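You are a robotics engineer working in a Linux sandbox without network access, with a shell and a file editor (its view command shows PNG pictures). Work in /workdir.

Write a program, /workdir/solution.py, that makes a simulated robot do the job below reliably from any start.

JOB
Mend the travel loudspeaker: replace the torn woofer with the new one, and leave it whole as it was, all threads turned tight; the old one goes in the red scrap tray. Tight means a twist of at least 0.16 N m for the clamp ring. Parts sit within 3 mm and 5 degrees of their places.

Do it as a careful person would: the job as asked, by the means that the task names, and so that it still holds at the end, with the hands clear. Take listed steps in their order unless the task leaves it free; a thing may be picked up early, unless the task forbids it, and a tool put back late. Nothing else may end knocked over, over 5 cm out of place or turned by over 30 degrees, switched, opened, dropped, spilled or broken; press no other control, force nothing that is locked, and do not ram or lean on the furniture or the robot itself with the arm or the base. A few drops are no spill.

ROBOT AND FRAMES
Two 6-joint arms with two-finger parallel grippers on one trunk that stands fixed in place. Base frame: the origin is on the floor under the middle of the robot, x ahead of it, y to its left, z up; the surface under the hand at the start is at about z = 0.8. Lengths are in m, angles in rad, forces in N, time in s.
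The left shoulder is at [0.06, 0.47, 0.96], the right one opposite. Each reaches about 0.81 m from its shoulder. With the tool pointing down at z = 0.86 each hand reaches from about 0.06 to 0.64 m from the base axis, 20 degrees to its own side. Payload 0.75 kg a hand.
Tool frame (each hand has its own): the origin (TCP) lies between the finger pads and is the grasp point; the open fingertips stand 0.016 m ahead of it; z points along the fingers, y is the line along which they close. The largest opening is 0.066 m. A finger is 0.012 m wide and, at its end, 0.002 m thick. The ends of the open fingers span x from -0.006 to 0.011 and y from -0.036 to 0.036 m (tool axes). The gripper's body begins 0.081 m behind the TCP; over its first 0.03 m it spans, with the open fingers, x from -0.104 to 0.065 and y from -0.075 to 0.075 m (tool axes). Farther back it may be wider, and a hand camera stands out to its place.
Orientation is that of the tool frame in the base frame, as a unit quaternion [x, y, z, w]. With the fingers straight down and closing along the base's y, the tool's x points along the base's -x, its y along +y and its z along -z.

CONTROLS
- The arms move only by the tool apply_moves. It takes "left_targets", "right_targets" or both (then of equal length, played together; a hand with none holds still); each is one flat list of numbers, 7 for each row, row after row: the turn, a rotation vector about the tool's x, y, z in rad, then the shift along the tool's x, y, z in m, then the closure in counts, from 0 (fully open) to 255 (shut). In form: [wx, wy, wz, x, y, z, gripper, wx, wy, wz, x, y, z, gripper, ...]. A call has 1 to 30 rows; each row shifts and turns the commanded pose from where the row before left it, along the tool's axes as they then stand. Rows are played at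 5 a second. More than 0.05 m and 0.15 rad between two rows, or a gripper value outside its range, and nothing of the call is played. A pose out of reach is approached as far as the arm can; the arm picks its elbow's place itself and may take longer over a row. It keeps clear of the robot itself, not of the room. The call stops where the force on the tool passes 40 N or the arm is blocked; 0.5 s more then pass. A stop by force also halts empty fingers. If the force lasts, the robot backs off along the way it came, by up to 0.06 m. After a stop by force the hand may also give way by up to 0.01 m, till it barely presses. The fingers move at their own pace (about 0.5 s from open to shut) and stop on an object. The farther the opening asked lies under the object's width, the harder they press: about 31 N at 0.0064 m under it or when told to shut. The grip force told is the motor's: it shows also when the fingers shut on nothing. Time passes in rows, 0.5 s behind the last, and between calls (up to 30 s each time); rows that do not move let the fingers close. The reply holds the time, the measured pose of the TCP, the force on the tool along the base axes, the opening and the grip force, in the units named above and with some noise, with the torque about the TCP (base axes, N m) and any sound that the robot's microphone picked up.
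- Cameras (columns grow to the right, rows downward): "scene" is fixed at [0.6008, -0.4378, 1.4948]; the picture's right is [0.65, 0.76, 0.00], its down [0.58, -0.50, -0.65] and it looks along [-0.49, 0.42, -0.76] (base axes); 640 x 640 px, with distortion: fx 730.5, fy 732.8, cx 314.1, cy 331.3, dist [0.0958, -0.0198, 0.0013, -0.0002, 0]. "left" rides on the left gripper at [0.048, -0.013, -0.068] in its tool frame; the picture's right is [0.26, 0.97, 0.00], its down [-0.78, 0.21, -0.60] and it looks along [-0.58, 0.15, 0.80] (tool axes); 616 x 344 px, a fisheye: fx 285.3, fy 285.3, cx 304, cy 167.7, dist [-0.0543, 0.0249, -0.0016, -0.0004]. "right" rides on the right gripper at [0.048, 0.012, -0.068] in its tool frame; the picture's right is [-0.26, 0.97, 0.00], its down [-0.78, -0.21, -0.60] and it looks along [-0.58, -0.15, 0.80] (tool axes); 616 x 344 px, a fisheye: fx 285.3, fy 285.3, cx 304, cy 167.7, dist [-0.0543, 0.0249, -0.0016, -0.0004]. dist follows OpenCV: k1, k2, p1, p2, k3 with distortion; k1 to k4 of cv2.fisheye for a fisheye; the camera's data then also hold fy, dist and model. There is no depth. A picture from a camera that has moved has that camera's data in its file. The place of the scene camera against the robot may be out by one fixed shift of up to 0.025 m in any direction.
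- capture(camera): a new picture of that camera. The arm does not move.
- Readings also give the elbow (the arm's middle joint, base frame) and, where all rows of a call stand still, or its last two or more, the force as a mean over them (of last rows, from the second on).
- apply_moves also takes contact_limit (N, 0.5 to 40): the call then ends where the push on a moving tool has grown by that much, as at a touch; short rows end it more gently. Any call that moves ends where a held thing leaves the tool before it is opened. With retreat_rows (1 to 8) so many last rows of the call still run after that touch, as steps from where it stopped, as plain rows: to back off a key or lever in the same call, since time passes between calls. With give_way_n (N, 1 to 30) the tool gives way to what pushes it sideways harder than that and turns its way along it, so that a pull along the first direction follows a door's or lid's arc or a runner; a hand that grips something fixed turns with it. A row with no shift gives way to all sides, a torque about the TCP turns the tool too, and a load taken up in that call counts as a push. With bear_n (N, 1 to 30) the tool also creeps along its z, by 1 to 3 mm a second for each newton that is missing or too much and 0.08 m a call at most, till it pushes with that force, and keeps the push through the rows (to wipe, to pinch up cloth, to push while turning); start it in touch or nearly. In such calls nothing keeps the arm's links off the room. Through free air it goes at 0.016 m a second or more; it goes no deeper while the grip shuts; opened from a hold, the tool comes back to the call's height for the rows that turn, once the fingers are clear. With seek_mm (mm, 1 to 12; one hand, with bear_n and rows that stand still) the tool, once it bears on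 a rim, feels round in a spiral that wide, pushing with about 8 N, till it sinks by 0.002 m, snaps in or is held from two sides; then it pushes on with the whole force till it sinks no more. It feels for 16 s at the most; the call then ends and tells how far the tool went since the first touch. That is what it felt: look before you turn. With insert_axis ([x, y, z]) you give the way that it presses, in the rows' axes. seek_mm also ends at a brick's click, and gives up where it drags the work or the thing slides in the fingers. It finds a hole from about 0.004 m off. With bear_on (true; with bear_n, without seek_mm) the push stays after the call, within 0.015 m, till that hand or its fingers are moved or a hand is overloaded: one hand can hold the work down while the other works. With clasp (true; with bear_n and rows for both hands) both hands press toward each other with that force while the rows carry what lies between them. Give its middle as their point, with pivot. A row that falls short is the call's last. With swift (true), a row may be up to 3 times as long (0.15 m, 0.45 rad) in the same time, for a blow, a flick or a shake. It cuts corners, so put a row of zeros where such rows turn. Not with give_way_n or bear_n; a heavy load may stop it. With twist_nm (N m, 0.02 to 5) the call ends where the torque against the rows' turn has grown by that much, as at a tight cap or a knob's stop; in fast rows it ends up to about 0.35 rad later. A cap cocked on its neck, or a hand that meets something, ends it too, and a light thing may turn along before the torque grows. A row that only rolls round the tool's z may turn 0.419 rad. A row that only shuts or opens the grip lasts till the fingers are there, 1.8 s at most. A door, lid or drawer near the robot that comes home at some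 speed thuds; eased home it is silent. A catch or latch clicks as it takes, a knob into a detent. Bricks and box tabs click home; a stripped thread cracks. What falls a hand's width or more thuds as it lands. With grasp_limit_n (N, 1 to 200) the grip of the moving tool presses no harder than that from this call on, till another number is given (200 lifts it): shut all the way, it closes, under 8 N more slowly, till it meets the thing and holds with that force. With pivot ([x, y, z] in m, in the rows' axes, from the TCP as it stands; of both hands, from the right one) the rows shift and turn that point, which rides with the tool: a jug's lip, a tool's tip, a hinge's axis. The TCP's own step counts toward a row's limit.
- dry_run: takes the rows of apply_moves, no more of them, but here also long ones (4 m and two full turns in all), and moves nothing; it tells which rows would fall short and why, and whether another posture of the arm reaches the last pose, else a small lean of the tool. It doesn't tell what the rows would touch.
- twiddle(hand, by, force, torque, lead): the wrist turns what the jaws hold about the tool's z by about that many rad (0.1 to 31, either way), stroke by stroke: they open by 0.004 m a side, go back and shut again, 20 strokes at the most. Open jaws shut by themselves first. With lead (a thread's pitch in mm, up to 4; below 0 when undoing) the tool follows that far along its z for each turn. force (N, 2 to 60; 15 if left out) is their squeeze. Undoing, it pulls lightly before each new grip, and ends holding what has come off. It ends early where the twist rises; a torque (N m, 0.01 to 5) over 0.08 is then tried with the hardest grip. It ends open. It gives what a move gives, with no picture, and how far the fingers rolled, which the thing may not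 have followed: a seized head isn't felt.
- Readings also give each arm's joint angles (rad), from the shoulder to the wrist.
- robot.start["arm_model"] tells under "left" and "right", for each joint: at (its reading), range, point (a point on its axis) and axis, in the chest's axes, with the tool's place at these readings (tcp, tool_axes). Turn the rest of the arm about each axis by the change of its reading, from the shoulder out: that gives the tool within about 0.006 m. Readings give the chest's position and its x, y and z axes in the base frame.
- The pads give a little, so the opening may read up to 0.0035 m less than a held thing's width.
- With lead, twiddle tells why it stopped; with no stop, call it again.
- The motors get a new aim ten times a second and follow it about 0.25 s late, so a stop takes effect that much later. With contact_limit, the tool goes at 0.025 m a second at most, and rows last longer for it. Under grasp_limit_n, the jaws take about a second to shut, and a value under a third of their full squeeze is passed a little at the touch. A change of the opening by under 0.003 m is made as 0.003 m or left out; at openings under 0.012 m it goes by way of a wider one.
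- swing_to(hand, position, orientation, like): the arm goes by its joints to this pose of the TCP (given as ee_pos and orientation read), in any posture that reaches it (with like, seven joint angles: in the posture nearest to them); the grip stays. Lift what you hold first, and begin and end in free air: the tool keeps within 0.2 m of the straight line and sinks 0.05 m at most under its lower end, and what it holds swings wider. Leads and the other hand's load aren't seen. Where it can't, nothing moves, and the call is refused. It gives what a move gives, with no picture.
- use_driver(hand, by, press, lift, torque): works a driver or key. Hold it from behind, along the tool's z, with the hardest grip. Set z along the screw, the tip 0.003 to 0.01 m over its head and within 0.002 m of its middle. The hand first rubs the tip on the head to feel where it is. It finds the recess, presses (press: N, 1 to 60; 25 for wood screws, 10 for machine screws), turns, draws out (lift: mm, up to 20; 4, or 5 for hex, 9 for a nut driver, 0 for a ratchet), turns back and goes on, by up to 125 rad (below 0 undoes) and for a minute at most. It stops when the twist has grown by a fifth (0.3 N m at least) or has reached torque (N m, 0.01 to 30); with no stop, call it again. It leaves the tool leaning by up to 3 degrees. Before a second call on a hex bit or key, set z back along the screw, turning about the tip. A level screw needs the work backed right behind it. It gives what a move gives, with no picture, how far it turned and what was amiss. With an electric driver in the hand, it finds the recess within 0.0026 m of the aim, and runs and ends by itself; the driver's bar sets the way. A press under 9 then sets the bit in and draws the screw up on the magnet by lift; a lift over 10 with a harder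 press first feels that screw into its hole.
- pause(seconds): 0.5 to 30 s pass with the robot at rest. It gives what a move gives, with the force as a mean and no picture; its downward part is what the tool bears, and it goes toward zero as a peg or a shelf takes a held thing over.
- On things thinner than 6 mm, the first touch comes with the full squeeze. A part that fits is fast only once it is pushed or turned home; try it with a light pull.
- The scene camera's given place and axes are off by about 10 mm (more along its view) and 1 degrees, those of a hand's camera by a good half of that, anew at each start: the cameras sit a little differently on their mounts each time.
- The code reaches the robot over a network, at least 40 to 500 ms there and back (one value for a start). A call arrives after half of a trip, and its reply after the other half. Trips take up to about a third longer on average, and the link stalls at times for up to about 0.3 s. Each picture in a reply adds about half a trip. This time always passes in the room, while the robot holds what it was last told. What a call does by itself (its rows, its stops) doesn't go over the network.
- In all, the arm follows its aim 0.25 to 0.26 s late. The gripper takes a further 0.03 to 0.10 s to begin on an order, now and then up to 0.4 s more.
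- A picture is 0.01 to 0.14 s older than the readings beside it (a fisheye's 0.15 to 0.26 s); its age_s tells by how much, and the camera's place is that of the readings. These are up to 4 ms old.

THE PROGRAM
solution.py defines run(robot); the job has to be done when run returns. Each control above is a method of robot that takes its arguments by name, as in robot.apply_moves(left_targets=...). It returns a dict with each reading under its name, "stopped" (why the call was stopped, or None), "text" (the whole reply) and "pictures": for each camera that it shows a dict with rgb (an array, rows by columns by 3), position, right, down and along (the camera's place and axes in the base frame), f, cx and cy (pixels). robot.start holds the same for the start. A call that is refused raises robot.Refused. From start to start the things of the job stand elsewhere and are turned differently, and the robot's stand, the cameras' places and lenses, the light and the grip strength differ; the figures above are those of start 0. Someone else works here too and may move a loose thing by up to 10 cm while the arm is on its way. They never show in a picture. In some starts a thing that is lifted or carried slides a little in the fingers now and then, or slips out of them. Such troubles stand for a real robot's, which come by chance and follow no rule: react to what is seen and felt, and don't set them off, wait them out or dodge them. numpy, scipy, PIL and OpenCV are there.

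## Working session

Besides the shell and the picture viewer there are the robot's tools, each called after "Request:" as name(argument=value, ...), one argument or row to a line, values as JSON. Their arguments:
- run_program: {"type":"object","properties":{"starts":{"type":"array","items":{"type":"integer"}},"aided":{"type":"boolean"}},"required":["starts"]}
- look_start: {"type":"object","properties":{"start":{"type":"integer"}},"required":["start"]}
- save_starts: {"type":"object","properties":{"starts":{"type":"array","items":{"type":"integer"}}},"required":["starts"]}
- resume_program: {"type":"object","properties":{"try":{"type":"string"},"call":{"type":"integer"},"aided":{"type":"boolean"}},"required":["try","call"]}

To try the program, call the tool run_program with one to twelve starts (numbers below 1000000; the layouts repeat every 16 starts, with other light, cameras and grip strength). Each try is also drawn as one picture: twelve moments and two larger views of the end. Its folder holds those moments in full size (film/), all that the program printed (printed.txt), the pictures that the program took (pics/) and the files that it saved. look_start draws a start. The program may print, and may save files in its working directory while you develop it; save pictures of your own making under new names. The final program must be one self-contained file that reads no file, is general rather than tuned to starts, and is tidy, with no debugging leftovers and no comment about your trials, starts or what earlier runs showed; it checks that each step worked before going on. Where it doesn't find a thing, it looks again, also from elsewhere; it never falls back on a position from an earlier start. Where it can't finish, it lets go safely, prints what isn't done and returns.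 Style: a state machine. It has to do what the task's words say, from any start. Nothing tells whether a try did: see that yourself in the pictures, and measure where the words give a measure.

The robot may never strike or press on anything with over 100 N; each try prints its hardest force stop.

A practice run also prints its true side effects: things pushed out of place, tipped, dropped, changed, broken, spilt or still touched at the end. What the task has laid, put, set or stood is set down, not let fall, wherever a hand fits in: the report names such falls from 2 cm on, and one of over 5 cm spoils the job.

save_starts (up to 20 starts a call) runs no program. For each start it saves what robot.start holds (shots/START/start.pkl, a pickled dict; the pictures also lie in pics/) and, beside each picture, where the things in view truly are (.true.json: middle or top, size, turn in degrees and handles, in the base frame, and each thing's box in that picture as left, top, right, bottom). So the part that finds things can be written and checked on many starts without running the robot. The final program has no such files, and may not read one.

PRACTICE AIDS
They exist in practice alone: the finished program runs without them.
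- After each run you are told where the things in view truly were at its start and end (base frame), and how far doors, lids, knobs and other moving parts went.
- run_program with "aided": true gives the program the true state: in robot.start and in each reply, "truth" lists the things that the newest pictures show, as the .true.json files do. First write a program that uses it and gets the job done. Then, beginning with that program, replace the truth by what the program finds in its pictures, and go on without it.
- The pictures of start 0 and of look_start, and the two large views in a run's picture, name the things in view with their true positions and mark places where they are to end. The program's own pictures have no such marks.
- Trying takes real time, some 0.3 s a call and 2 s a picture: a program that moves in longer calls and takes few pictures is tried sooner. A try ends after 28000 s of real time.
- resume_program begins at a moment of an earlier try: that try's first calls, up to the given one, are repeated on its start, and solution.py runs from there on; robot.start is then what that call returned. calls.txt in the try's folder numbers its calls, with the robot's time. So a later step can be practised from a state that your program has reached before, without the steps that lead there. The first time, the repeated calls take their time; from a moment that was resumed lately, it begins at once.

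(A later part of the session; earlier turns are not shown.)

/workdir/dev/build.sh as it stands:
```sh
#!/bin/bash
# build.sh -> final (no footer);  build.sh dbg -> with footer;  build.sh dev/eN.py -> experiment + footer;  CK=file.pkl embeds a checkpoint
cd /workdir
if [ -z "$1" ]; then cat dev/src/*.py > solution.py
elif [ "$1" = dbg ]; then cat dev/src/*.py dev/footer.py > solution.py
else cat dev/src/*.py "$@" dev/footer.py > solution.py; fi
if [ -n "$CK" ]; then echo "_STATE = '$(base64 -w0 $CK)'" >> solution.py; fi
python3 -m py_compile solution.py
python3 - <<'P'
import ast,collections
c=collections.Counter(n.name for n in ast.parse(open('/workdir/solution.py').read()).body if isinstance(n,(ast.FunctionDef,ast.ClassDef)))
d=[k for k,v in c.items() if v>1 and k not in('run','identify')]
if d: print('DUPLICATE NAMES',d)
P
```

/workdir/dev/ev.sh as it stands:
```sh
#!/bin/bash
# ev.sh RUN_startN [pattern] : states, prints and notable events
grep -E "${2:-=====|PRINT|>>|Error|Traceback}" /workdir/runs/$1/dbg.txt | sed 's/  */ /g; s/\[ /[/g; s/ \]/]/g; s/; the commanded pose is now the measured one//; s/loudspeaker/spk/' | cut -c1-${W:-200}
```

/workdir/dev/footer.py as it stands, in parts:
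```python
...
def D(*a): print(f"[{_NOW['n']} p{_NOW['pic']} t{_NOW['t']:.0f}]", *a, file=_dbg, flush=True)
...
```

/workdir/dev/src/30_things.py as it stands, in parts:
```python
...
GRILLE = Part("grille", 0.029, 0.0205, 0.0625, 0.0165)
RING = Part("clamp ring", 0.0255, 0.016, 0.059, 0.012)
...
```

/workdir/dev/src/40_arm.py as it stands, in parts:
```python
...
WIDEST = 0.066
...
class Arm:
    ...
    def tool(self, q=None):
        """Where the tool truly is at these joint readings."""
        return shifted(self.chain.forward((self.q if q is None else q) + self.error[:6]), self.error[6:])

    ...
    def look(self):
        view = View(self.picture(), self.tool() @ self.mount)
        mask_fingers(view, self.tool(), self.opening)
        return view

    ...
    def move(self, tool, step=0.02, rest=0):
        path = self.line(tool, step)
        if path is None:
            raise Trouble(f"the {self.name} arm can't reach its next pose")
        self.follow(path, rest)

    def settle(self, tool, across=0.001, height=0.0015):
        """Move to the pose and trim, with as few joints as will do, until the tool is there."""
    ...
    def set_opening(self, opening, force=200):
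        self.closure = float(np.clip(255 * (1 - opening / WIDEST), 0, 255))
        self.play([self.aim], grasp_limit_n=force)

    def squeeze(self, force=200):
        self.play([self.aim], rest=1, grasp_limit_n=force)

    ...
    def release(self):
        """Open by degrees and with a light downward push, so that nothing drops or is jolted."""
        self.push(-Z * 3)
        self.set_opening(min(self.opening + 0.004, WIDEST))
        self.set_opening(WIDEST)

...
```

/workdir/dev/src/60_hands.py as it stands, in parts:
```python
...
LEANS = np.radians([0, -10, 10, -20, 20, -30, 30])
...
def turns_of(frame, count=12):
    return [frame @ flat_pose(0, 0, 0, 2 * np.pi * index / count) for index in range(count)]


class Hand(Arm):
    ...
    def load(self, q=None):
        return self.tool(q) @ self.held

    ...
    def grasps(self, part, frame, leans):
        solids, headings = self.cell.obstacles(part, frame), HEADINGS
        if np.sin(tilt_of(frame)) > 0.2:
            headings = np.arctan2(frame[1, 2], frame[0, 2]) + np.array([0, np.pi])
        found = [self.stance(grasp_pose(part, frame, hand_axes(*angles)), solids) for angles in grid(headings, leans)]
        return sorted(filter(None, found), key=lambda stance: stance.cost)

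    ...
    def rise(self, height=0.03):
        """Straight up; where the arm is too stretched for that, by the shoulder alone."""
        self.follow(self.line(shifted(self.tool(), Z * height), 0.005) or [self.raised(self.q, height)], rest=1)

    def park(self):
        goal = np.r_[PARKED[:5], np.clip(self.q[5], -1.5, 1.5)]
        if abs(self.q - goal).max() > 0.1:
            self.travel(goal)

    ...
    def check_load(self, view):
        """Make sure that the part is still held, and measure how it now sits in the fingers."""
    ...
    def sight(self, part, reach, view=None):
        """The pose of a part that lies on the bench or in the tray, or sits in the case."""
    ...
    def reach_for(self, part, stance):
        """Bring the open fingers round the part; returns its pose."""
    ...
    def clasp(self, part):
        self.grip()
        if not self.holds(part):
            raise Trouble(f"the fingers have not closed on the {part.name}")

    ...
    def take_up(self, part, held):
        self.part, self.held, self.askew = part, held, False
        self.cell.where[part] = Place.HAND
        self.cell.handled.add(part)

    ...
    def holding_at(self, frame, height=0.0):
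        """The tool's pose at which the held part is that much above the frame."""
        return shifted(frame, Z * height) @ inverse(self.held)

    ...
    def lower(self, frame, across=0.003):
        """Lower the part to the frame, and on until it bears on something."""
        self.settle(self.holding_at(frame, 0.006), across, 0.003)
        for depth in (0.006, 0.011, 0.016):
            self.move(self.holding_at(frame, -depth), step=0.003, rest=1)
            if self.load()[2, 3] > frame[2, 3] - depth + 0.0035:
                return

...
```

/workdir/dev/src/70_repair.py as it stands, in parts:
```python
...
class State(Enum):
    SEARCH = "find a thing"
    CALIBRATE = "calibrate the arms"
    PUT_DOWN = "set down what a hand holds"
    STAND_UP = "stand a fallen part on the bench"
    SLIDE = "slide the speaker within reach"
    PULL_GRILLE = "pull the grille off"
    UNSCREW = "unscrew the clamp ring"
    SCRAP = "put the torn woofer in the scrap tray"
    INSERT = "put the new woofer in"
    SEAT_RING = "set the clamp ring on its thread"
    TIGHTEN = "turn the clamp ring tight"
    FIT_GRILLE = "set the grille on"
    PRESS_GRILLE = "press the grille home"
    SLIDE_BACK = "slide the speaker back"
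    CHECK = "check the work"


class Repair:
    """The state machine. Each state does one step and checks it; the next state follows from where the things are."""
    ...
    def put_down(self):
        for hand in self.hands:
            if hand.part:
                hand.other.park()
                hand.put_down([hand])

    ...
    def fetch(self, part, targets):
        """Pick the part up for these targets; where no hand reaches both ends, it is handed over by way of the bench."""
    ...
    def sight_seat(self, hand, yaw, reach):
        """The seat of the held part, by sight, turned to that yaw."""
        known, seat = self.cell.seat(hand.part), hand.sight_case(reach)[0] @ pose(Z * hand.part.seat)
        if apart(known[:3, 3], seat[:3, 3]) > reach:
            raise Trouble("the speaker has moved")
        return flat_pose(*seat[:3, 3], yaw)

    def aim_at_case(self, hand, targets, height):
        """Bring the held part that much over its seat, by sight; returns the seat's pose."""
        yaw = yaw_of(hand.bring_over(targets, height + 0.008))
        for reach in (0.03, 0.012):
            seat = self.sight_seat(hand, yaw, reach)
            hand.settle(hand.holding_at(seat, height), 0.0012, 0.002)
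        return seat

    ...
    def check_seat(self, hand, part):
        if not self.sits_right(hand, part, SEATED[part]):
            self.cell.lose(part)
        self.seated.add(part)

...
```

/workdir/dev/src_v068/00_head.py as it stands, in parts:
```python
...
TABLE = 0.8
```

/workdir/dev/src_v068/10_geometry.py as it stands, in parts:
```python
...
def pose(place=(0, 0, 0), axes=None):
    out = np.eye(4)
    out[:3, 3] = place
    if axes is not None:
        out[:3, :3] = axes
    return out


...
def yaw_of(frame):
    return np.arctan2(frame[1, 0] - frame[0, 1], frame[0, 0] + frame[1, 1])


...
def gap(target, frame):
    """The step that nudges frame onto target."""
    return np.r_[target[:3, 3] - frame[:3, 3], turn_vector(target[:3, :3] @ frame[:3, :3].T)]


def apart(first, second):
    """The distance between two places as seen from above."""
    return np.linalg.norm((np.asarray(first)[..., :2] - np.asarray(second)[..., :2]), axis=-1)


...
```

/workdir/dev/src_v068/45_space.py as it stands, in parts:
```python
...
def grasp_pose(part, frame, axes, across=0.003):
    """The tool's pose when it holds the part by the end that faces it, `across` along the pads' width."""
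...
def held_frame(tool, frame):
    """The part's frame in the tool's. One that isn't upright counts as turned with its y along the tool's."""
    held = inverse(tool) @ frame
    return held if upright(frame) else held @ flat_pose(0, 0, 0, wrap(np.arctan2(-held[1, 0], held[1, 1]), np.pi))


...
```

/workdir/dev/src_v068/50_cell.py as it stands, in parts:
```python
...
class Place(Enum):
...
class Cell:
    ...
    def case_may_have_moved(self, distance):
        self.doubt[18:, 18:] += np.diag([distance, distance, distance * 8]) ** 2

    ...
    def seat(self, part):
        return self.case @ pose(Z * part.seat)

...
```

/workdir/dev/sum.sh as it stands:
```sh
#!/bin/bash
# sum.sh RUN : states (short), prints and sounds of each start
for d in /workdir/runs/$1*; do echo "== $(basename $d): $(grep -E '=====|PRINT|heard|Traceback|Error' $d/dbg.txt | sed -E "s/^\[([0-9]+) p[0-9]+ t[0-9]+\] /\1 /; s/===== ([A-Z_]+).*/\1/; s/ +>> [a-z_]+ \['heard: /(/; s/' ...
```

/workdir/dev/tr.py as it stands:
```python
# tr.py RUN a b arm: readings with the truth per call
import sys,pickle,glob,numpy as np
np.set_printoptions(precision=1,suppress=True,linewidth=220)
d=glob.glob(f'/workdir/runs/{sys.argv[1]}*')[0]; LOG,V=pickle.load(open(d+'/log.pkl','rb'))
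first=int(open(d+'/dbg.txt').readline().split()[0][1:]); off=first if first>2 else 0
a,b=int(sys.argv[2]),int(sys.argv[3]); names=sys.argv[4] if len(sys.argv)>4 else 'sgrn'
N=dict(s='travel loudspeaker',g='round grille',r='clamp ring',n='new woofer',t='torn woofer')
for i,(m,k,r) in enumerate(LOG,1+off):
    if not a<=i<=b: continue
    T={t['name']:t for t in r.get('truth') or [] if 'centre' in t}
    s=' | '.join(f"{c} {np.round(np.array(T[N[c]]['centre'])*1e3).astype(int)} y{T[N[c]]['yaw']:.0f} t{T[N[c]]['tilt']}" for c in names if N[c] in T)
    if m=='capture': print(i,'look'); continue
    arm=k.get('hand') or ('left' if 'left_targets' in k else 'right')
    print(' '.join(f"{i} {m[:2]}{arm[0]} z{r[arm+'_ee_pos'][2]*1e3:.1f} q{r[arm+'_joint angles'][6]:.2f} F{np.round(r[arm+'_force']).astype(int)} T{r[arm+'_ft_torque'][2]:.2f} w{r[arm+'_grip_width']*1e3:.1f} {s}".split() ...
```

Request:
resume_program(
  try="077_start22",
  call=363,
  aided=true,
)

```text
start 22: the program crashed; ended at 697 s after 75 calls; force stops 0; side effects: none; picture: runs/078_start22/film.png
truly, at the start (base frame, m): travel loudspeaker middle [0.36, -0.161, 0.824], turned -75.0 degrees; new woofer middle [0.262, -0.065, 0.812], turned 167.0 degrees; clamp ring middle [0.352, -0.132, 0.851], turned -75.0 degrees; round grille middle [0.352, -0.132, 0.852], turned -75.0 degrees; torn woofer middle [0.352, -0.132, 0.843], turned -75.0 degrees; red scrap tray top [0.326, 0.034, 0.804], turned 96.0 degrees; scrap tray middle [0.326, 0.034, 0.812], turned 96.0 degrees; screw tray middle [0.55, -0.355, 0.804], turned -90.0 degrees; battery link middle [0.574, -0.389, 0.804], turned -82.0 degrees; bottom cover middle [0.601, -0.05, 0.802], turned -88.0 degrees; right-channel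 speaker middle [0.652, -0.342, 0.805], turned -90.0 degrees; fault note middle [0.61, 0.07, 0.802], turned -82.0 degrees; index card middle [0.54, 0.215, 0.801], turned 0.0 degrees; rubber stamp middle [0.645, 0.185, 0.833], turned -90.0 degrees; port board middle [0.682, -0.492, 0.817], turned -90.0 degrees; five point driver middle [0.775, -0.331, 0.872], turned -90.0 degrees
truly, at the end (base frame, m): travel loudspeaker middle [0.343, -0.117, 0.824], turned -66.0 degrees; new woofer middle [0.331, -0.088, 0.843], turned -131.0 degrees; clamp ring middle [0.33, -0.088, 0.851], turned -33.0 degrees; round grille middle [0.331, -0.088, 0.854], turned 0.0 degrees; torn woofer middle [0.327, 0.036, 0.816], turned -33.0 degrees; red scrap tray top [0.326, 0.034, 0.804], turned 96.0 degrees; scrap tray middle [0.326, 0.034, 0.812], turned 96.0 degrees; bottom cover middle [0.601, -0.05, 0.802], turned -88.0 degrees; screw tray middle [0.55, -0.355, 0.804], turned -90.0 degrees; fault note middle [0.61, 0.07, 0.802], turned -82.0 degrees; right-channel speaker middle [0.652, -0.342, 0.805], turned -90.0 degrees; index card middle [0.54, 0.215, 0.801], turned 0.0 degrees; rubber stamp middle [0.645, 0.185, 0.833], turned -90.0 degrees
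truly, parts that move: laptop lid turns from 0 (shut) to 125 (open) degrees: -0 at the start, -0 to -0 on the way, -0 at the end
Traceback (most recent call last):
  File "solution.py", line 2591, in run
    try: _run(_Proxy(robot)); D('===== END', TR())
         ~~~~^^^^^^^^^^^^^^^
  File "solution.py", line 2587, in _run
    if 'experiment' in globals(): return experiment(r)
                                         ~~~~~~~~~~^^^
  File "solution.py", line 2494, in experiment
    hand.rise(0.025); seat = flat_pose(*hand.sight(GRILLE, 0.03)[:2, 3], TABLE + GRILLE.seat, yaw_of(seat))
                                        ~~~~~~~~~~^^^^^^^^^^^^^^
  File "solution.py", line 1706, in sight
    cell.lose(SPEAKER if case is None else part)
    ~~~~~~~~~^^^^^^^^^^^^^^^^^^^^^^^^^^^^^^^^^^^
  File "solution.py", line 1370, in lose
    raise Trouble(f"the {part.name} is not where it was")
<run_path>.Trouble: the grille is not where it was
```

```bash
cd /workdir; W=200 dev/ev.sh 078_start22 'CYCLE|LIFT|STOP|>>'; python3 dev/tr.py 078_start22 415 440
```

```text
[396 p5 t645] CYCLE 0 H at case 0 0 ring 0 spin 0 z862 t2 | end case 0 0 ring 0 spin 0 z854 t0
[407 p5 t659] LIFT 0 grip case 0 0 ring 0 spin 0 z854 t0 | lift case 0 0 ring 0 spin 0 z873 t1 case z 824.0
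[418 p6 t672] CYCLE 1 G at case 4 -6 ring 4 spin 20 z853 t1 KICK | end case 4 -6 ring 4 spin 20 z854 t0 KICK
[429 p7 t687] LIFT 1 grip case 0 0 ring 0 spin 0 z854 t0 | lift case 0 0 ring 0 spin 0 z874 t0 case z 824.0
[436 p8 t695] CYCLE 2 D at case 0 0 ring 0 spin 0 z856 t0 | end case 53 13 ring -4 spin -17 z854 t0 KICK
415 apr z866.0 q2.23 F[0 0 0] T0.01 w65.7 s [ 360 -163 824] y-73 t0 | g [ 350 -134 854] y-76 t0 | r [ 351 -133 851] y-40 t0 | n [ 351 -133 843] y-141 t0
416 apr z866.0 q2.23 F[0 1 0] T0.03 w56.7 s [ 360 -163 824] y-73 t0 | g [ 351 -133 854] y-74 t0 | r [ 351 -133 851] y-40 t0 | n [ 351 -133 843] y-141 t0
417 apr z866.0 q2.23 F[-1 0 1] T0.00 w56.1 s [ 360 -163 824] y-73 t0 | g [ 351 -133 854] y-74 t0 | r [ 351 -133 851] y-40 t0 | n [ 351 -133 843] y-141 t0
418 apr z885.3 q2.24 F[ 0 0 -3] T-0.04 w56.1 s [ 360 -163 824] y-73 t0 | g [ 351 -135 873] y-74 t1 | r [ 351 -133 851] y-40 t0 | n [ 351 -133 843] y-141 t0
419 look
420 swr z886.2 q2.24 F[-1 0 -2] T0.01 w56.1 s [ 360 -163 824] y-73 t0 | g [ 351 -135 874] y-74 t1 | r [ 351 -133 851] y-40 t0 | n [ 351 -133 843] y-141 t0
421 apr z874.4 q2.21 F[ 1 -1 1] T0.02 w56.1 s [ 360 -163 824] y-73 t0 | g [ 352 -132 862] y-73 t0 | r [ 351 -133 851] y-40 t0 | n [ 351 -133 843] y-141 t0
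422 apr z874.3 q2.21 F[1 1 0] T-0.03 w56.1 s [ 360 -163 824] y-73 t0 | g [ 351 -133 862] y-73 t1 | r [ 351 -133 851] y-40 t0 | n [ 351 -133 843] y-141 t0
423 apr z874.0 q2.22 F[-1 0 -1] T-0.03 w56.1 s [ 360 -163 824] y-73 t0 | g [ 350 -133 862] y-73 t1 | r [ 351 -133 851] y-40 t0 | n [ 351 -133 843] y-141 t0
424 apr z874.1 q2.22 F[-1 -1 0] T-0.03 w56.1 s [ 360 -163 824] y-73 t0 | g [ 350 -133 862] y-73 t1 | r [ 351 -133 851] y-40 t0 | n [ 351 -133 843] y-141 t0
425 apr z865.1 q2.20 F[ 2 -1 9] T0.03 w56.1 s [ 360 -167 824] y-79 t0 | g [ 354 -136 854] y-70 t0 | r [ 354 -136 851] y-42 t0 | n [ 354 -137 843] y-127 t0
426 apr z864.9 q2.20 F[-1 -6 18] T0.03 w56.1 s [ 360 -167 824] y-79 t0 | g [ 354 -136 853] y-70 t1 | r [ 354 -136 851] y-42 t0 | n [ 354 -137 843] y-127 t0
427 apr z865.1 q2.20 F[-3 -4 7] T0.00 w56.1 s [ 360 -167 824] y-79 t0 | g [ 354 -136 854] y-70 t0 | r [ 354 -136 851] y-42 t0 | n [ 354 -137 843] y-127 t0
428 apr z864.8 q2.21 F[ 0 -1 0] T0.02 w60.0 s [ 360 -167 824] y-79 t0 | g [ 354 -137 854] y-72 t0 | r [ 354 -136 851] y-42 t0 | n [ 354 -137 843] y-127 t0
429 apr z864.8 q2.21 F[ 0 -1 1] T0.01 w66.0 s [ 360 -167 824] y-79 t0 | g [ 354 -137 854] y-72 t0 | r [ 354 -136 851] y-42 t0 | n [ 354 -137 843] y-127 t0
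430 apr z888.0 q2.22 F[-1 0 -3] T-0.06 w66.0 s [ 360 -167 824] y-79 t0 | g [ 354 -137 854] y-72 t0 | r [ 354 -136 851] y-42 t0 | n [ 354 -137 843] y-127 t0
431 look
432 swr z889.1 q2.22 F[ 1 1 -2] T-0.02 w66.0 s [ 360 -167 824] y-79 t0 | g [ 354 -137 854] y-72 t0 | r [ 354 -136 851] y-42 t0 | n [ 354 -137 843] y-127 t0
433 apr z867.2 q2.20 F[1 0 2] T0.06 w66.0 s [ 360 -167 824] y-79 t0 | g [ 354 -137 854] y-72 t0 | r [ 354 -136 851] y-42 t0 | n [ 354 -137 843] y-127 t0
434 apr z866.2 q2.20 F[2 3 0] T-0.05 w66.0 s [ 360 -167 824] y-79 t0 | g [ 354 -137 854] y-72 t0 | r [ 354 -136 851] y-42 t0 | n [ 354 -137 843] y-127 t0
435 apr z866.0 q2.20 F[3 2 0] T0.00 w66.0 s [ 360 -167 824] y-79 t0 | g [ 354 -137 854] y-72 t0 | r [ 354 -136 851] y-42 t0 | n [ 354 -137 843] y-127 t0
436 apr z865.6 q2.20 F[0 0 0] T-0.03 w66.0 s [ 360 -167 824] y-79 t0 | g [ 354 -137 854] y-72 t0 | r [ 354 -136 851] y-42 t0 | n [ 354 -137 843] y-127 t0
437 apr z865.7 q2.20 F[ 0 0 -1] T-0.01 w66.0 s [ 360 -167 824] y-79 t0 | g [ 354 -137 854] y-72 t0 | r [ 354 -136 851] y-42 t0 | n [ 354 -137 843] y-127 t0
438 apr z865.7 q2.21 F[0 0 0] T0.02 w56.7 s [ 360 -167 824] y-79 t0 | g [ 354 -136 854] y-72 t0 | r [ 354 -136 851] y-42 t0 | n [ 354 -137 843] y-127 t0
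439 apr z865.8 q2.21 F[0 0 1] T0.02 w56.1 s [ 360 -167 824] y-79 t0 | g [ 354 -136 854] y-72 t0 | r [ 354 -136 851] y-42 t0 | n [ 354 -137 843] y-127 t0
440 apr z886.4 q2.22 F[ 0 0 -3] T-0.03 w56.1 s [ 360 -167 824] y-79 t0 | g [ 353 -138 874] y-72 t0 | r [ 354 -136 851] y-42 t0 | n [ 354 -137 843] y-127 t0
```

```bash
cd /workdir; cat > dev/e45.py <<'E'


PATIENCE = 300
KINDS = 'GSWH'; CYCLES = 20; _C = dict(n=0, y=None)
def state():
    T = _NOW['truth']; g = lambda n: np.r_[np.array(T[n]['centre']) * 1e3, T[n]['yaw'], T[n]['tilt']] if n in T else np.full(5, np.nan)
    return np.array([g('travel loudspeaker'), g('clamp ring'), g('new woofer'), g('round grille')])
def wrap180(a): return (a + 180) % 360 - 180
def delta(a, b):
    d = b - a; spin = wrap180(d[2, 3] - d[0, 3]); ring = wrap180(d[1, 3] - d[0, 3]); moved = np.linalg.norm(d[0, :2])
    return f"case {moved:.0f} {wrap180(d[0, 3]):.0f} ring {ring:.0f} spin {spin:.0f} z{b[3, 2]:.0f} t{b[3, 4]:.0f}" + (' KICK' if abs(spin) > 3 or abs(ring) > 2 or not moved < 3.5 else '')
def protocol(self, hand, targets):
    n = _C['n']; _C['n'] += 1
    if n == 0: rng = np.random.default_rng(_NOW['n']); _C['k'] = ''.join(''.join(rng.permutation(list(KINDS))) for _ in range(40))
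    kind = _C['k'][n]
    if hand.load()[2, 3] > TABLE + 0.08 and apart(hand.load()[:3, 3], self.cell.case[:3, 3]) < 0.01:
        aim = self.sight_seat(hand, yaw_of(hand.load()), 0.012)
    else:
        aim = self.aim_at_case(hand, targets, 0.025)
    s0 = state()
    try:
        if kind == 'G':
            hand.lower(aim @ pose(Z * 0.004), 0.0008); s1 = state(); hand.release()
        else:
            hand.settle(hand.holding_at(aim, 0.009), 0.0008, 0.0015)
            if kind != 'S': hand.squeeze(2)
            if kind != 'H':
                hand.move(hand.holding_at(aim, 0.005), 0.002)
                hand.move(hand.holding_at(aim, -0.002), 0.0004, rest=1)
            s1 = state()
            hand.set_opening(hand.opening + 0.004, 200 if kind == 'S' else 2); hand.set_opening(WIDEST)
    finally:
        D('CYCLE', n, kind, 'at', delta(s0, locals().get('s1', state())), '| end', delta(s0, state()))
    hand.part = None; self.cell.where[GRILLE] = Place.CASE
    hand.rise(0.025); self.cell.case_may_have_moved(0.003)
    self.check_seat(hand, GRILLE)
def fit_grille(self):
    s = state(); _C['y'] = s[1, 3] - s[0, 3]
    targets = turns_of(self.cell.seat(GRILLE), 6)
    protocol(self, self.fetch(GRILLE, targets), targets)
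_press = Repair.press_grille
def press_grille(self):
    if _C['n'] >= CYCLES: return _press(self)
    cell = self.cell; s0 = state()
    stance = min((g for h in self.hands for g in h.grasps(GRILLE, cell.seat(GRILLE), LEANS)), key=lambda g: g.cost + abs(g.q - g.hand.q).max())
    hand = stance.hand
    if np.linalg.norm(gap(hand.tool(), stance.tool)[:3]) < 0.04:
        frame = hand.sight(GRILLE, 0.012); hand.settle(grasp_pose(GRILLE, frame, stance.tool[:3, :3]))
    else:
        hand.other.park(); frame = hand.reach_for(GRILLE, stance)
    hand.clasp(GRILLE); hand.take_up(GRILLE, held_frame(hand.tool(), frame)); hand.rise(0.024)
    s = state(); D('LIFT', delta(s0, s), 'case z', s[0, 2])
    if wrap180(s[1, 3] - s[0, 3] - _C['y']) > 8:
        D('RETIGHTEN'); self.fastened.discard(RING); hand.check_load(hand.look()); hand.put_down([hand]); return
    protocol(self, hand, turns_of(cell.seat(GRILLE), 6))
Repair.fit_grille, Repair.press_grille = fit_grille, press_grille
E
dev/build.sh dev/e45.py
```

```text
(no output)
```

Request:
run_program(
  starts=[17,18,21,22,24,28],
  aided=true,
)

```text
start 17: the program ran to its end; ended at 1423 s after 832 calls; force stops 0; side effects: none; picture: runs/079_start17/film.png
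truly, at the start (base frame, m): travel loudspeaker middle [0.316, -0.037, 0.824], turned -57.0 degrees; new woofer middle [0.266, -0.24, 0.812], turned 141.0 degrees; clamp ring middle [0.299, -0.011, 0.851], turned -57.0 degrees; round grille middle [0.299, -0.011, 0.852], turned -57.0 degrees; torn woofer middle [0.299, -0.011, 0.843], turned -57.0 degrees; red scrap tray top [0.29, 0.14, 0.804], turned -87.0 degrees; scrap tray middle [0.29, 0.14, 0.812], turned -87.0 degrees; index card middle [0.54, 0.165, 0.801], turned 0.0 degrees; bottom cover middle [0.601, -0.1, 0.802], turned -88.0 degrees; screw tray middle [0.55, -0.405, 0.804], turned -90.0 degrees; fault note middle [0.61, 0.02, 0.802], turned -82.0 degrees
truly, at the end (base frame, m): travel loudspeaker middle [0.315, -0.038, 0.824], turned -56.0 degrees; new woofer middle [0.297, -0.012, 0.843], turned 139.0 degrees; clamp ring middle [0.298, -0.012, 0.851], turned 5.0 degrees; round grille middle [0.298, -0.012, 0.852], turned -55.0 degrees; torn woofer middle [0.294, 0.136, 0.816], turned -59.0 degrees; red scrap tray top [0.291, 0.138, 0.804], turned -87.0 degrees; screw tray middle [0.55, -0.405, 0.804], turned -90.0 degrees; battery link middle [0.574, -0.439, 0.804], turned -82.0 degrees; right-channel speaker middle [0.652, -0.392, 0.805], turned -90.0 degrees; laptop middle [0.613, -0.7, 0.813], turned -90.0 degrees; port board middle [0.682, -0.542, 0.817], turned -90.0 degrees; scrap tray middle [0.291, 0.138, 0.812], turned -87.0 degrees; laptop lid middle [0.611, -0.7, 0.802], turned to -0.0 degrees (shut 0.0, open 125.0); index card middle [0.54, 0.165, 0.801], turned 0.0 degrees
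truly, parts that move: laptop lid turns from 0 (shut) to 125 (open) degrees: -0 at the start, -0 to -0 on the way, -0 at the end
press the grille home: the left arm was stopped in row 7 (left hand): the held thing left the tool
press the grille home: the right hand doesn't get to its place
The loudspeaker is mended.

start 18: the program ran to its end; ended at 6631 s after 3748 calls; force stops 11, the hardest at 52 N; side effects: ts torn on the floor; ts scrap was pushed out of place; laptop cover was pushed out of place; job card was pushed out of place; picture: runs/079_start18/film.png
truly, at the start (base frame, m): travel loudspeaker middle [0.403, -0.09, 0.824], turned -89.0 degrees; new woofer middle [0.324, -0.035, 0.812], turned -145.0 degrees; clamp ring middle [0.403, -0.059, 0.851], turned -89.0 degrees; round grille middle [0.403, -0.059, 0.852], turned -89.0 degrees; torn woofer middle [0.403, -0.059, 0.843], turned -89.0 degrees; red scrap tray top [0.32, 0.127, 0.804], turned 135.0 degrees; scrap tray middle [0.32, 0.127, 0.812], turned 135.0 degrees; index card middle [0.59, 0.215, 0.801], turned 0.0 degrees; screw tray middle [0.6, -0.355, 0.804], turned -90.0 degrees; battery link middle [0.624, -0.389, 0.804], turned -82.0 degrees; fault note middle [0.66, 0.07, 0.802], turned -82.0 degrees; bottom cover middle [0.651, -0.05, 0.802], turned -88.0 degrees; rubber stamp middle [0.695, 0.185, 0.833], turned -90.0 degrees; right-channel speaker middle [0.702, -0.342, 0.805], turned -90.0 degrees
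truly, at the end (base frame, m): travel loudspeaker middle [0.407, -0.091, 0.825], turned -84.0 degrees; new woofer middle [0.404, -0.06, 0.845], turned -131.0 degrees; clamp ring middle [0.404, -0.06, 0.853], turned 50.0 degrees; round grille middle [0.404, -0.06, 0.854], turned -89.0 degrees; screw tray middle [0.6, -0.355, 0.804], turned -90.0 degrees; battery link middle [0.624, -0.389, 0.804], turned -82.0 degrees; bottom cover middle [0.409, -0.187, 0.802], turned -93.0 degrees; board screw middle [0.614, -0.328, 0.805], turned -50.0 degrees; board screw middle [0.614, -0.309, 0.805], turned -90.0 degrees; board screw middle [0.63, -0.332, 0.805], turned 30.0 degrees; board screw middle [0.63, -0.313, 0.805], turned -10.0 degrees; index card middle [0.559, 0.226, 0.801], turned -38.0 degrees; laptop middle [0.663, -0.65, 0.813], turned -90.0 degrees; laptop lid middle [0.661, -0.65, 0.802], turned to -0.0 degrees (shut 0.0, open 125.0); right-channel speaker middle [0.702, -0.342, 0.805], turned -90.0 degrees; port board middle [0.732, -0.492, 0.817], turned -90.0 degrees
truly, parts that move: laptop lid turns from 0 (shut) to 125 (open) degrees: -0 at the start, -0 to -0 on the way, -0 at the end; glue drying box power key slides from 0 (shut) to 2 (open) mm: -0 at the start, -0 to -0 on the way, -0 at the end
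 to be seen
find a thing: the scrap tray is nowhere to be seen
find a thing: the scrap tray is nowhere to be seen
find a thing: the scrap tray is nowhere to be seen
find a thing: the scrap tray is nowhere to be seen
find a thing: the scrap tray is nowhere to be seen
find a thing: the scrap tray is nowhere to be seen
find a thing: the scrap tray is nowhere to be seen
find a thing: the scrap tray is nowhere to be seen
find a thing: the scrap tray is nowhere to be seen
find a thing: the scrap tray is nowhere to be seen
find a thing: the scrap tray is nowhere to be seen
find a thing: the scrap tray is nowhere to be seen
find a thing: the scrap tray is nowhere to be seen
find a thing: the scrap tray is nowhere to be seen
find a thing: the scrap tray is nowhere to be seen
find a thing: the scrap tray is nowhere to be seen
find a thing: the scrap tray is nowhere to be seen
find a thing: the scrap tray is nowhere to be seen
find a thing: the scrap tray is nowhere to be seen
find a thing: the scrap tray is nowhere to be seen
find a thing: the scrap tray is nowhere to be seen
find a thing: the scrap tray is nowhere to be seen
find a thing: the scrap tray is nowhere to be seen
find a thing: the scrap tray is nowhere to be seen
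find a thing: the scrap tray is nowhere to be seen
find a thing: the scrap tray is nowhere to be seen
find a thing: the scrap tray is nowhere to be seen
find a thing: the scrap tray is nowhere to be seen
find a thing: the scrap tray is nowhere to be seen
find a thing: the scrap tray is nowhere to be seen
find a thing: the scrap tray is nowhere to be seen
find a thing: the scrap tray is nowhere to be seen
find a thing: the scrap tray is nowhere to be seen
find a thing: the scrap tray is nowhere to be seen
find a thing: the scrap tray is nowhere to be seen
find a thing: the scrap tray is nowhere to be seen
find a thing: the scrap tray is nowhere to be seen
find a thing: the scrap tray is nowhere to be seen
find a thing: the scrap tray is nowhere to be seen
find a thing: the scrap tray is nowhere to be seen
find a thing: the scrap tray is nowhere to be seen
find a thing: the scrap tray is nowhere to be seen
find a thing: the scrap tray is nowhere to be seen
find a thing: the scrap tray is nowhere to be seen
find a thing: the scrap tray is nowhere to be seen
find a thing: the scrap tray is nowhere to be seen
find a thing: the scrap tray is nowhere to be seen
find a thing: the scrap tray is nowhere to be seen
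Not done: find a thing; check the work.

start 21: the program ran to its end; ended at 1254 s after 802 calls; force stops 0; side effects: none; picture: runs/079_start21/film.png
truly, at the start (base frame, m): travel loudspeaker middle [0.327, -0.013, 0.824], turned -65.0 degrees; new woofer middle [0.236, -0.193, 0.812], turned -7.0 degrees; clamp ring middle [0.314, 0.015, 0.851], turned -65.0 degrees; round grille middle [0.314, 0.015, 0.852], turned -65.0 degrees; torn woofer middle [0.314, 0.015, 0.843], turned -65.0 degrees; red scrap tray top [0.29, 0.19, 0.804], turned -87.0 degrees; scrap tray middle [0.29, 0.19, 0.812], turned -87.0 degrees; index card middle [0.54, 0.215, 0.801], turned 0.0 degrees; screw tray middle [0.55, -0.355, 0.804], turned -90.0 degrees; bottom cover middle [0.601, -0.05, 0.802], turned -88.0 degrees; fault note middle [0.61, 0.07, 0.802], turned -82.0 degrees
truly, at the end (base frame, m): travel loudspeaker middle [0.336, -0.005, 0.824], turned -66.0 degrees; new woofer middle [0.324, 0.024, 0.843], turned 17.0 degrees; clamp ring middle [0.324, 0.024, 0.851], turned -26.0 degrees; round grille middle [0.324, 0.024, 0.852], turned -71.0 degrees; torn woofer middle [0.294, 0.188, 0.816], turned -30.0 degrees; red scrap tray top [0.29, 0.19, 0.804], turned -87.0 degrees; screw tray middle [0.55, -0.355, 0.804], turned -90.0 degrees; battery link middle [0.574, -0.389, 0.804], turned -82.0 degrees; scrap tray middle [0.29, 0.19, 0.812], turned -87.0 degrees; laptop middle [0.613, -0.65, 0.813], turned -90.0 degrees; laptop lid middle [0.611, -0.65, 0.802], turned to -0.0 degrees (shut 0.0, open 125.0); index card middle [0.54, 0.215, 0.801], turned 0.0 degrees; right-channel speaker middle [0.652, -0.342, 0.805], turned -90.0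 degrees; port board middle [0.682, -0.492, 0.817], turned -90.0 degrees; left-channel speaker middle [0.634, -0.703, 0.825], turned -59.0 degrees
truly, parts that move: laptop lid turns from 0 (shut) to 125 (open) degrees: -0 at the start, -0 to -0 on the way, -0 at the end; glue drying box power key slides from 0 (shut) to 2 (open) mm: -0 at the start, -0 to -0 on the way, -0 at the end
put the new woofer in: the new woofer is not where it was
press the grille home: the loudspeaker is not where it was
The loudspeaker is mended.

start 22: the program ran to its end; ended at 1289 s after 868 calls; force stops 0; side effects: none; picture: runs/079_start22/film.png
truly, at the start (base frame, m): travel loudspeaker middle [0.36, -0.161, 0.824], turned -75.0 degrees; new woofer middle [0.262, -0.065, 0.812], turned 167.0 degrees; clamp ring middle [0.352, -0.132, 0.851], turned -75.0 degrees; round grille middle [0.352, -0.132, 0.852], turned -75.0 degrees; torn woofer middle [0.352, -0.132, 0.843], turned -75.0 degrees; red scrap tray top [0.326, 0.034, 0.804], turned 96.0 degrees; scrap tray middle [0.326, 0.034, 0.812], turned 96.0 degrees; screw tray middle [0.55, -0.355, 0.804], turned -90.0 degrees; battery link middle [0.574, -0.389, 0.804], turned -82.0 degrees; bottom cover middle [0.601, -0.05, 0.802], turned -88.0 degrees; right-channel speaker middle [0.652, -0.342, 0.805], turned -90.0 degrees; fault note middle [0.61, 0.07, 0.802], turned -82.0 degrees; index card middle [0.54, 0.215, 0.801], turned 0.0 degrees; rubber stamp middle [0.645, 0.185, 0.833], turned -90.0 degrees; port board middle [0.682, -0.492, 0.817], turned -90.0 degrees; five point driver middle [0.775, -0.331, 0.872], turned -90.0 degrees
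truly, at the end (base frame, m): travel loudspeaker middle [0.374, -0.149, 0.824], turned -81.0 degrees; new woofer middle [0.369, -0.119, 0.843], turned 133.0 degrees; clamp ring middle [0.369, -0.118, 0.851], turned -101.0 degrees; round grille middle [0.369, -0.118, 0.852], turned -80.0 degrees; torn woofer middle [0.327, 0.035, 0.816], turned -120.0 degrees; red scrap tray top [0.326, 0.035, 0.804], turned 96.0 degrees; screw tray middle [0.55, -0.355, 0.804], turned -90.0 degrees; battery link middle [0.574, -0.389, 0.804], turned -82.0 degrees; laptop middle [0.613, -0.65, 0.813], turned -90.0 degrees; laptop lid middle [0.611, -0.65, 0.802], turned to -0.0 degrees (shut 0.0, open 125.0); index card middle [0.54, 0.215, 0.801], turned 0.0 degrees; port board middle [0.682, -0.492, 0.817], turned -90.0 degrees; right-channel speaker middle [0.652, -0.342, 0.805], turned -90.0 degrees; left-channel speaker middle [0.634, -0.703, 0.825], turned -59.0 degrees
truly, parts that move: laptop lid turns from 0 (shut) to 125 (open) degrees: -0 at the start, -0 to -0 on the way, -0 at the end; glue drying box power key slides from 0 (shut) to 2 (open) mm: -0 at the start, -0 to -0 on the way, -0 at the end
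set the grille on: the right arm was stopped in row 16 (right hand): the held thing left the tool
set the grille on: the loudspeaker is not where it was
press the grille home: the right hand doesn't get to its place
The loudspeaker is mended.

start 24: the program ran to its end; ended at 1138 s after 806 calls; force stops 1, the hardest at 46 N; side effects: none; picture: runs/079_start24/film.png
truly, at the start (base frame, m): travel loudspeaker middle [0.359, -0.045, 0.824], turned -19.0 degrees; new woofer middle [0.354, -0.183, 0.812], turned 61.0 degrees; clamp ring middle [0.33, -0.035, 0.851], turned -19.0 degrees; round grille middle [0.33, -0.035, 0.852], turned -19.0 degrees; torn woofer middle [0.33, -0.035, 0.843], turned -19.0 degrees; red scrap tray top [0.29, 0.19, 0.804], turned -87.0 degrees; scrap tray middle [0.29, 0.19, 0.812], turned -87.0 degrees; index card middle [0.54, 0.215, 0.801], turned 0.0 degrees; fault note middle [0.61, 0.07, 0.802], turned -82.0 degrees; screw tray middle [0.55, -0.355, 0.804], turned -90.0 degrees; bottom cover middle [0.601, -0.05, 0.802], turned -88.0 degrees; rubber stamp middle [0.645, 0.185, 0.833], turned -90.0 degrees; battery link middle [0.574, -0.389, 0.804], turned -82.0 degrees; right-channel speaker middle [0.652, -0.342, 0.805], turned -90.0 degrees; ink pad middle [0.7, 0.245, 0.805], turned -90.0 degrees
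truly, at the end (base frame, m): travel loudspeaker middle [0.35, -0.056, 0.824], turned -18.0 degrees; new woofer middle [0.32, -0.046, 0.843], turned 77.0 degrees; clamp ring middle [0.32, -0.046, 0.851], turned 73.0 degrees; round grille middle [0.32, -0.046, 0.852], turned -26.0 degrees; torn woofer middle [0.292, 0.189, 0.816], turned -120.0 degrees; red scrap tray top [0.291, 0.189, 0.804], turned -87.0 degrees; screw tray middle [0.55, -0.355, 0.804], turned -90.0 degrees; battery link middle [0.574, -0.389, 0.804], turned -82.0 degrees; scrap tray middle [0.291, 0.189, 0.812], turned -87.0 degrees; laptop middle [0.613, -0.65, 0.813], turned -90.0 degrees; index card middle [0.54, 0.215, 0.801], turned 0.0 degrees; laptop lid middle [0.611, -0.65, 0.802], turned to -0.0 degrees (shut 0.0, open 125.0); right-channel speaker middle [0.652, -0.342, 0.805], turned -90.0 degrees; port board middle [0.682, -0.492, 0.817], turned -90.0 degrees
truly, parts that move: laptop lid turns from 0 (shut) to 125 (open) degrees: -0 at the start, -0 to -0 on the way, -0 at the end; glue drying box power key slides from 0 (shut) to 2 (open) mm: -0 at the start, -0 to -0 on the way, -0 at the end
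press the grille home: the speaker has moved
set down what a hand holds: the right arm was stopped in row 7 (right hand): the force on the tool passed its limit at 46 N (the readings are from after the stop)
check the work: the torn woofer is not where it was
The loudspeaker is mended.

start 28: the program ran to its end; ended at 1231 s after 775 calls; force stops 0; side effects: none; picture: runs/079_start28/film.png
truly, at the start (base frame, m): travel loudspeaker middle [0.349, -0.016, 0.824], turned -83.0 degrees; new woofer middle [0.248, 0.019, 0.812], turned 157.0 degrees; clamp ring middle [0.345, 0.015, 0.851], turned -83.0 degrees; round grille middle [0.345, 0.015, 0.852], turned -83.0 degrees; torn woofer middle [0.345, 0.015, 0.843], turned -83.0 degrees; red scrap tray top [0.34, 0.14, 0.804], turned -87.0 degrees; scrap tray middle [0.34, 0.14, 0.812], turned -87.0 degrees; index card middle [0.59, 0.165, 0.801], turned 0.0 degrees; bottom cover middle [0.651, -0.1, 0.802], turned -88.0 degrees; rubber stamp middle [0.695, 0.135, 0.833], turned -90.0 degrees; fault note middle [0.66, 0.02, 0.802], turned -82.0 degrees
truly, at the end (base frame, m): travel loudspeaker middle [0.348, -0.032, 0.824], turned -78.0 degrees; new woofer middle [0.342, -0.002, 0.843], turned 166.0 degrees; clamp ring middle [0.341, -0.002, 0.851], turned -28.0 degrees; round grille middle [0.341, -0.002, 0.852], turned -88.0 degrees; torn woofer middle [0.342, 0.138, 0.816], turned -59.0 degrees; red scrap tray top [0.341, 0.139, 0.804], turned -87.0 degrees; screw tray middle [0.6, -0.405, 0.804], turned -90.0 degrees; battery link middle [0.624, -0.439, 0.804], turned -82.0 degrees; scrap tray middle [0.341, 0.139, 0.812], turned -87.0 degrees; right-channel speaker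 middle [0.702, -0.392, 0.805], turned -90.0 degrees; laptop middle [0.663, -0.7, 0.813], turned -90.0 degrees
truly, parts that move: glue drying box power key slides from 0 (shut) to 2 (open) mm: -0 at the start, -0 to -0 on the way, -0 at the end
The loudspeaker is mended.
```

```bash
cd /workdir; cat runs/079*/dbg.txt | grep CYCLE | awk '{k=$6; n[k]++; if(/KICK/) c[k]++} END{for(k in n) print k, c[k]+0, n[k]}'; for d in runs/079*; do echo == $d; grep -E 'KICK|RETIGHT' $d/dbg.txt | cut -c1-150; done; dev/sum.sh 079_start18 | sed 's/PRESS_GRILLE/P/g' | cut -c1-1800
```

```text
S 6 29
G 4 30
H 0 28
W 1 30
== runs/079_start17
[683 p107 t1185] LIFT case 2 1 ring 1 spin 13 z874 t0 KICK case z 824.0
[774 p117 t1319] CYCLE 17 G at case 1 -1 ring 0 spin 4 z853 t0 KICK | end case 1 -1 ring 0 spin 4 z854 t0 KICK
== runs/079_start18
[600 p89 t881] LIFT case 3 1 ring 22 spin 10 z862 t3 KICK case z 833.0
[600 p89 t881] RETIGHTEN
== runs/079_start21
[526 p86 t852] LIFT case 13 -1 ring 1 spin 5 z874 t1 KICK case z 824.0
== runs/079_start22
[370 p58 t601] CYCLE 0 W at case 14 -2 ring -1 spin 9 z854 t0 KICK | end case 14 -2 ring -1 spin 9 z854 t0 KICK
[579 p88 t896] CYCLE 8 G at case 1 0 ring -1 spin -4 z854 t1 KICK | end case 1 0 ring -1 spin -4 z854 t0 KICK
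[641 p97 t979] CYCLE 11 S at case 1 -1 ring 0 spin 10 z854 t0 KICK | end case 1 -1 ring 0 spin 10 z854 t0 KICK
[802 p118 t1178] CYCLE 18 S at case 0 0 ring 0 spin -10 z869 t1 KICK | end case 0 0 ring 0 spin -10 z869 t1 KICK
== runs/079_start24
[404 p65 t616] CYCLE 2 G at case 4 2 ring 2 spin 13 z853 t1 KICK | end case 4 2 ring 2 spin 13 z854 t0 KICK
[413 p67 t628] LIFT case 21 1 ring -14 spin -23 z883 t9 KICK case z 824.0
[509 p81 t752] CYCLE 6 S at case 1 0 ring 0 spin 7 z854 t0 KICK | end case 1 0 ring 0 spin 7 z854 t0 KICK
[551 p87 t804] CYCLE 8 S at case 0 -1 ring 1 spin 4 z854 t0 KICK | end case 0 -1 ring 1 spin 4 z854 t0 KICK
[612 p96 t879] CYCLE 11 G at case 1 -1 ring 1 spin 4 z853 t0 KICK | end case 1 -1 ring 1 spin 4 z854 t0 KICK
[670 p105 t953] CYCLE 14 S at case 0 0 ring 0 spin -6 z853 t0 KICK | end case 0 0 ring 0 spin -6 z854 t0 KICK
== runs/079_start28
[360 p59 t628] CYCLE 0 S at case 17 5 ring 0 spin -6 z854 t0 KICK | end case 17 5 ring 0 spin -6 z854 t0 KICK
== 079_start18: 2 SEARCH 3 CALIBRATE 17 PULL_GRILLE 39(pop) 54 UNSCREW 141 SCRAP 166 INSERT 169 !put the new woofer in: the new woofer stands elsewhere than planned for 173 INSERT 175 !put the new woofer in: the new woofer stands elsewhere than planned for 179 INSERT 215 SEAT_RING 254 TIGHTEN 369 FIT_GRILLE 402 P 420 P 439 P 462 P 481 P 501 P 525 P 548 P 572 P 587(snap) 592 P 605 !press the grille home: the right arm was stopped in row 11 (right hand): the force on the tool passed its 609 PUT_DOWN 613 !set down what a hand holds: the right arm was stopped in row 7 (right hand): the force on the tool passed 617 PUT_DOWN 621 !set down what a hand holds: the right arm was stopped in row 10 (right hand): the force on the tool passe 625 PUT_DOWN 628(thud) 629 !set down what a hand holds: the right arm was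 stopped in row 10 (right hand): the force on the tool passe 633 PUT_DOWN 634(pop) 637(snap', 'stopped in row 8 (right hand): the force on the tool passed its limit at 46 N (the readings are fr 637 !set down what a hand holds: the right arm was stopped in row 8 (right hand): the force on the tool passed 641 PUT_DOWN 646 !set down what a hand holds: the right arm was stopped in row 12 (right hand): the force on the tool passe 650 PUT_DOWN 654 !set down what a hand holds: the right arm was stopped in row 12 (right hand): the force on the tool passe 658 PUT_DOWN 662 !set down what a hand holds: the right arm was stopped in row 11 (right hand): the force on the tool passe 666 PUT_DOWN 670 !set down what a hand holds: the right arm was stopped in row 6 (right hand): the force on the tool passed 674 PUT_DOWN 678 !set down what a hand holds: the right arm was stopped in row 6 (right hand): the force on the tool passed 682 PUT_DOWN 686 !set down what a hand holds: the right arm was 
```

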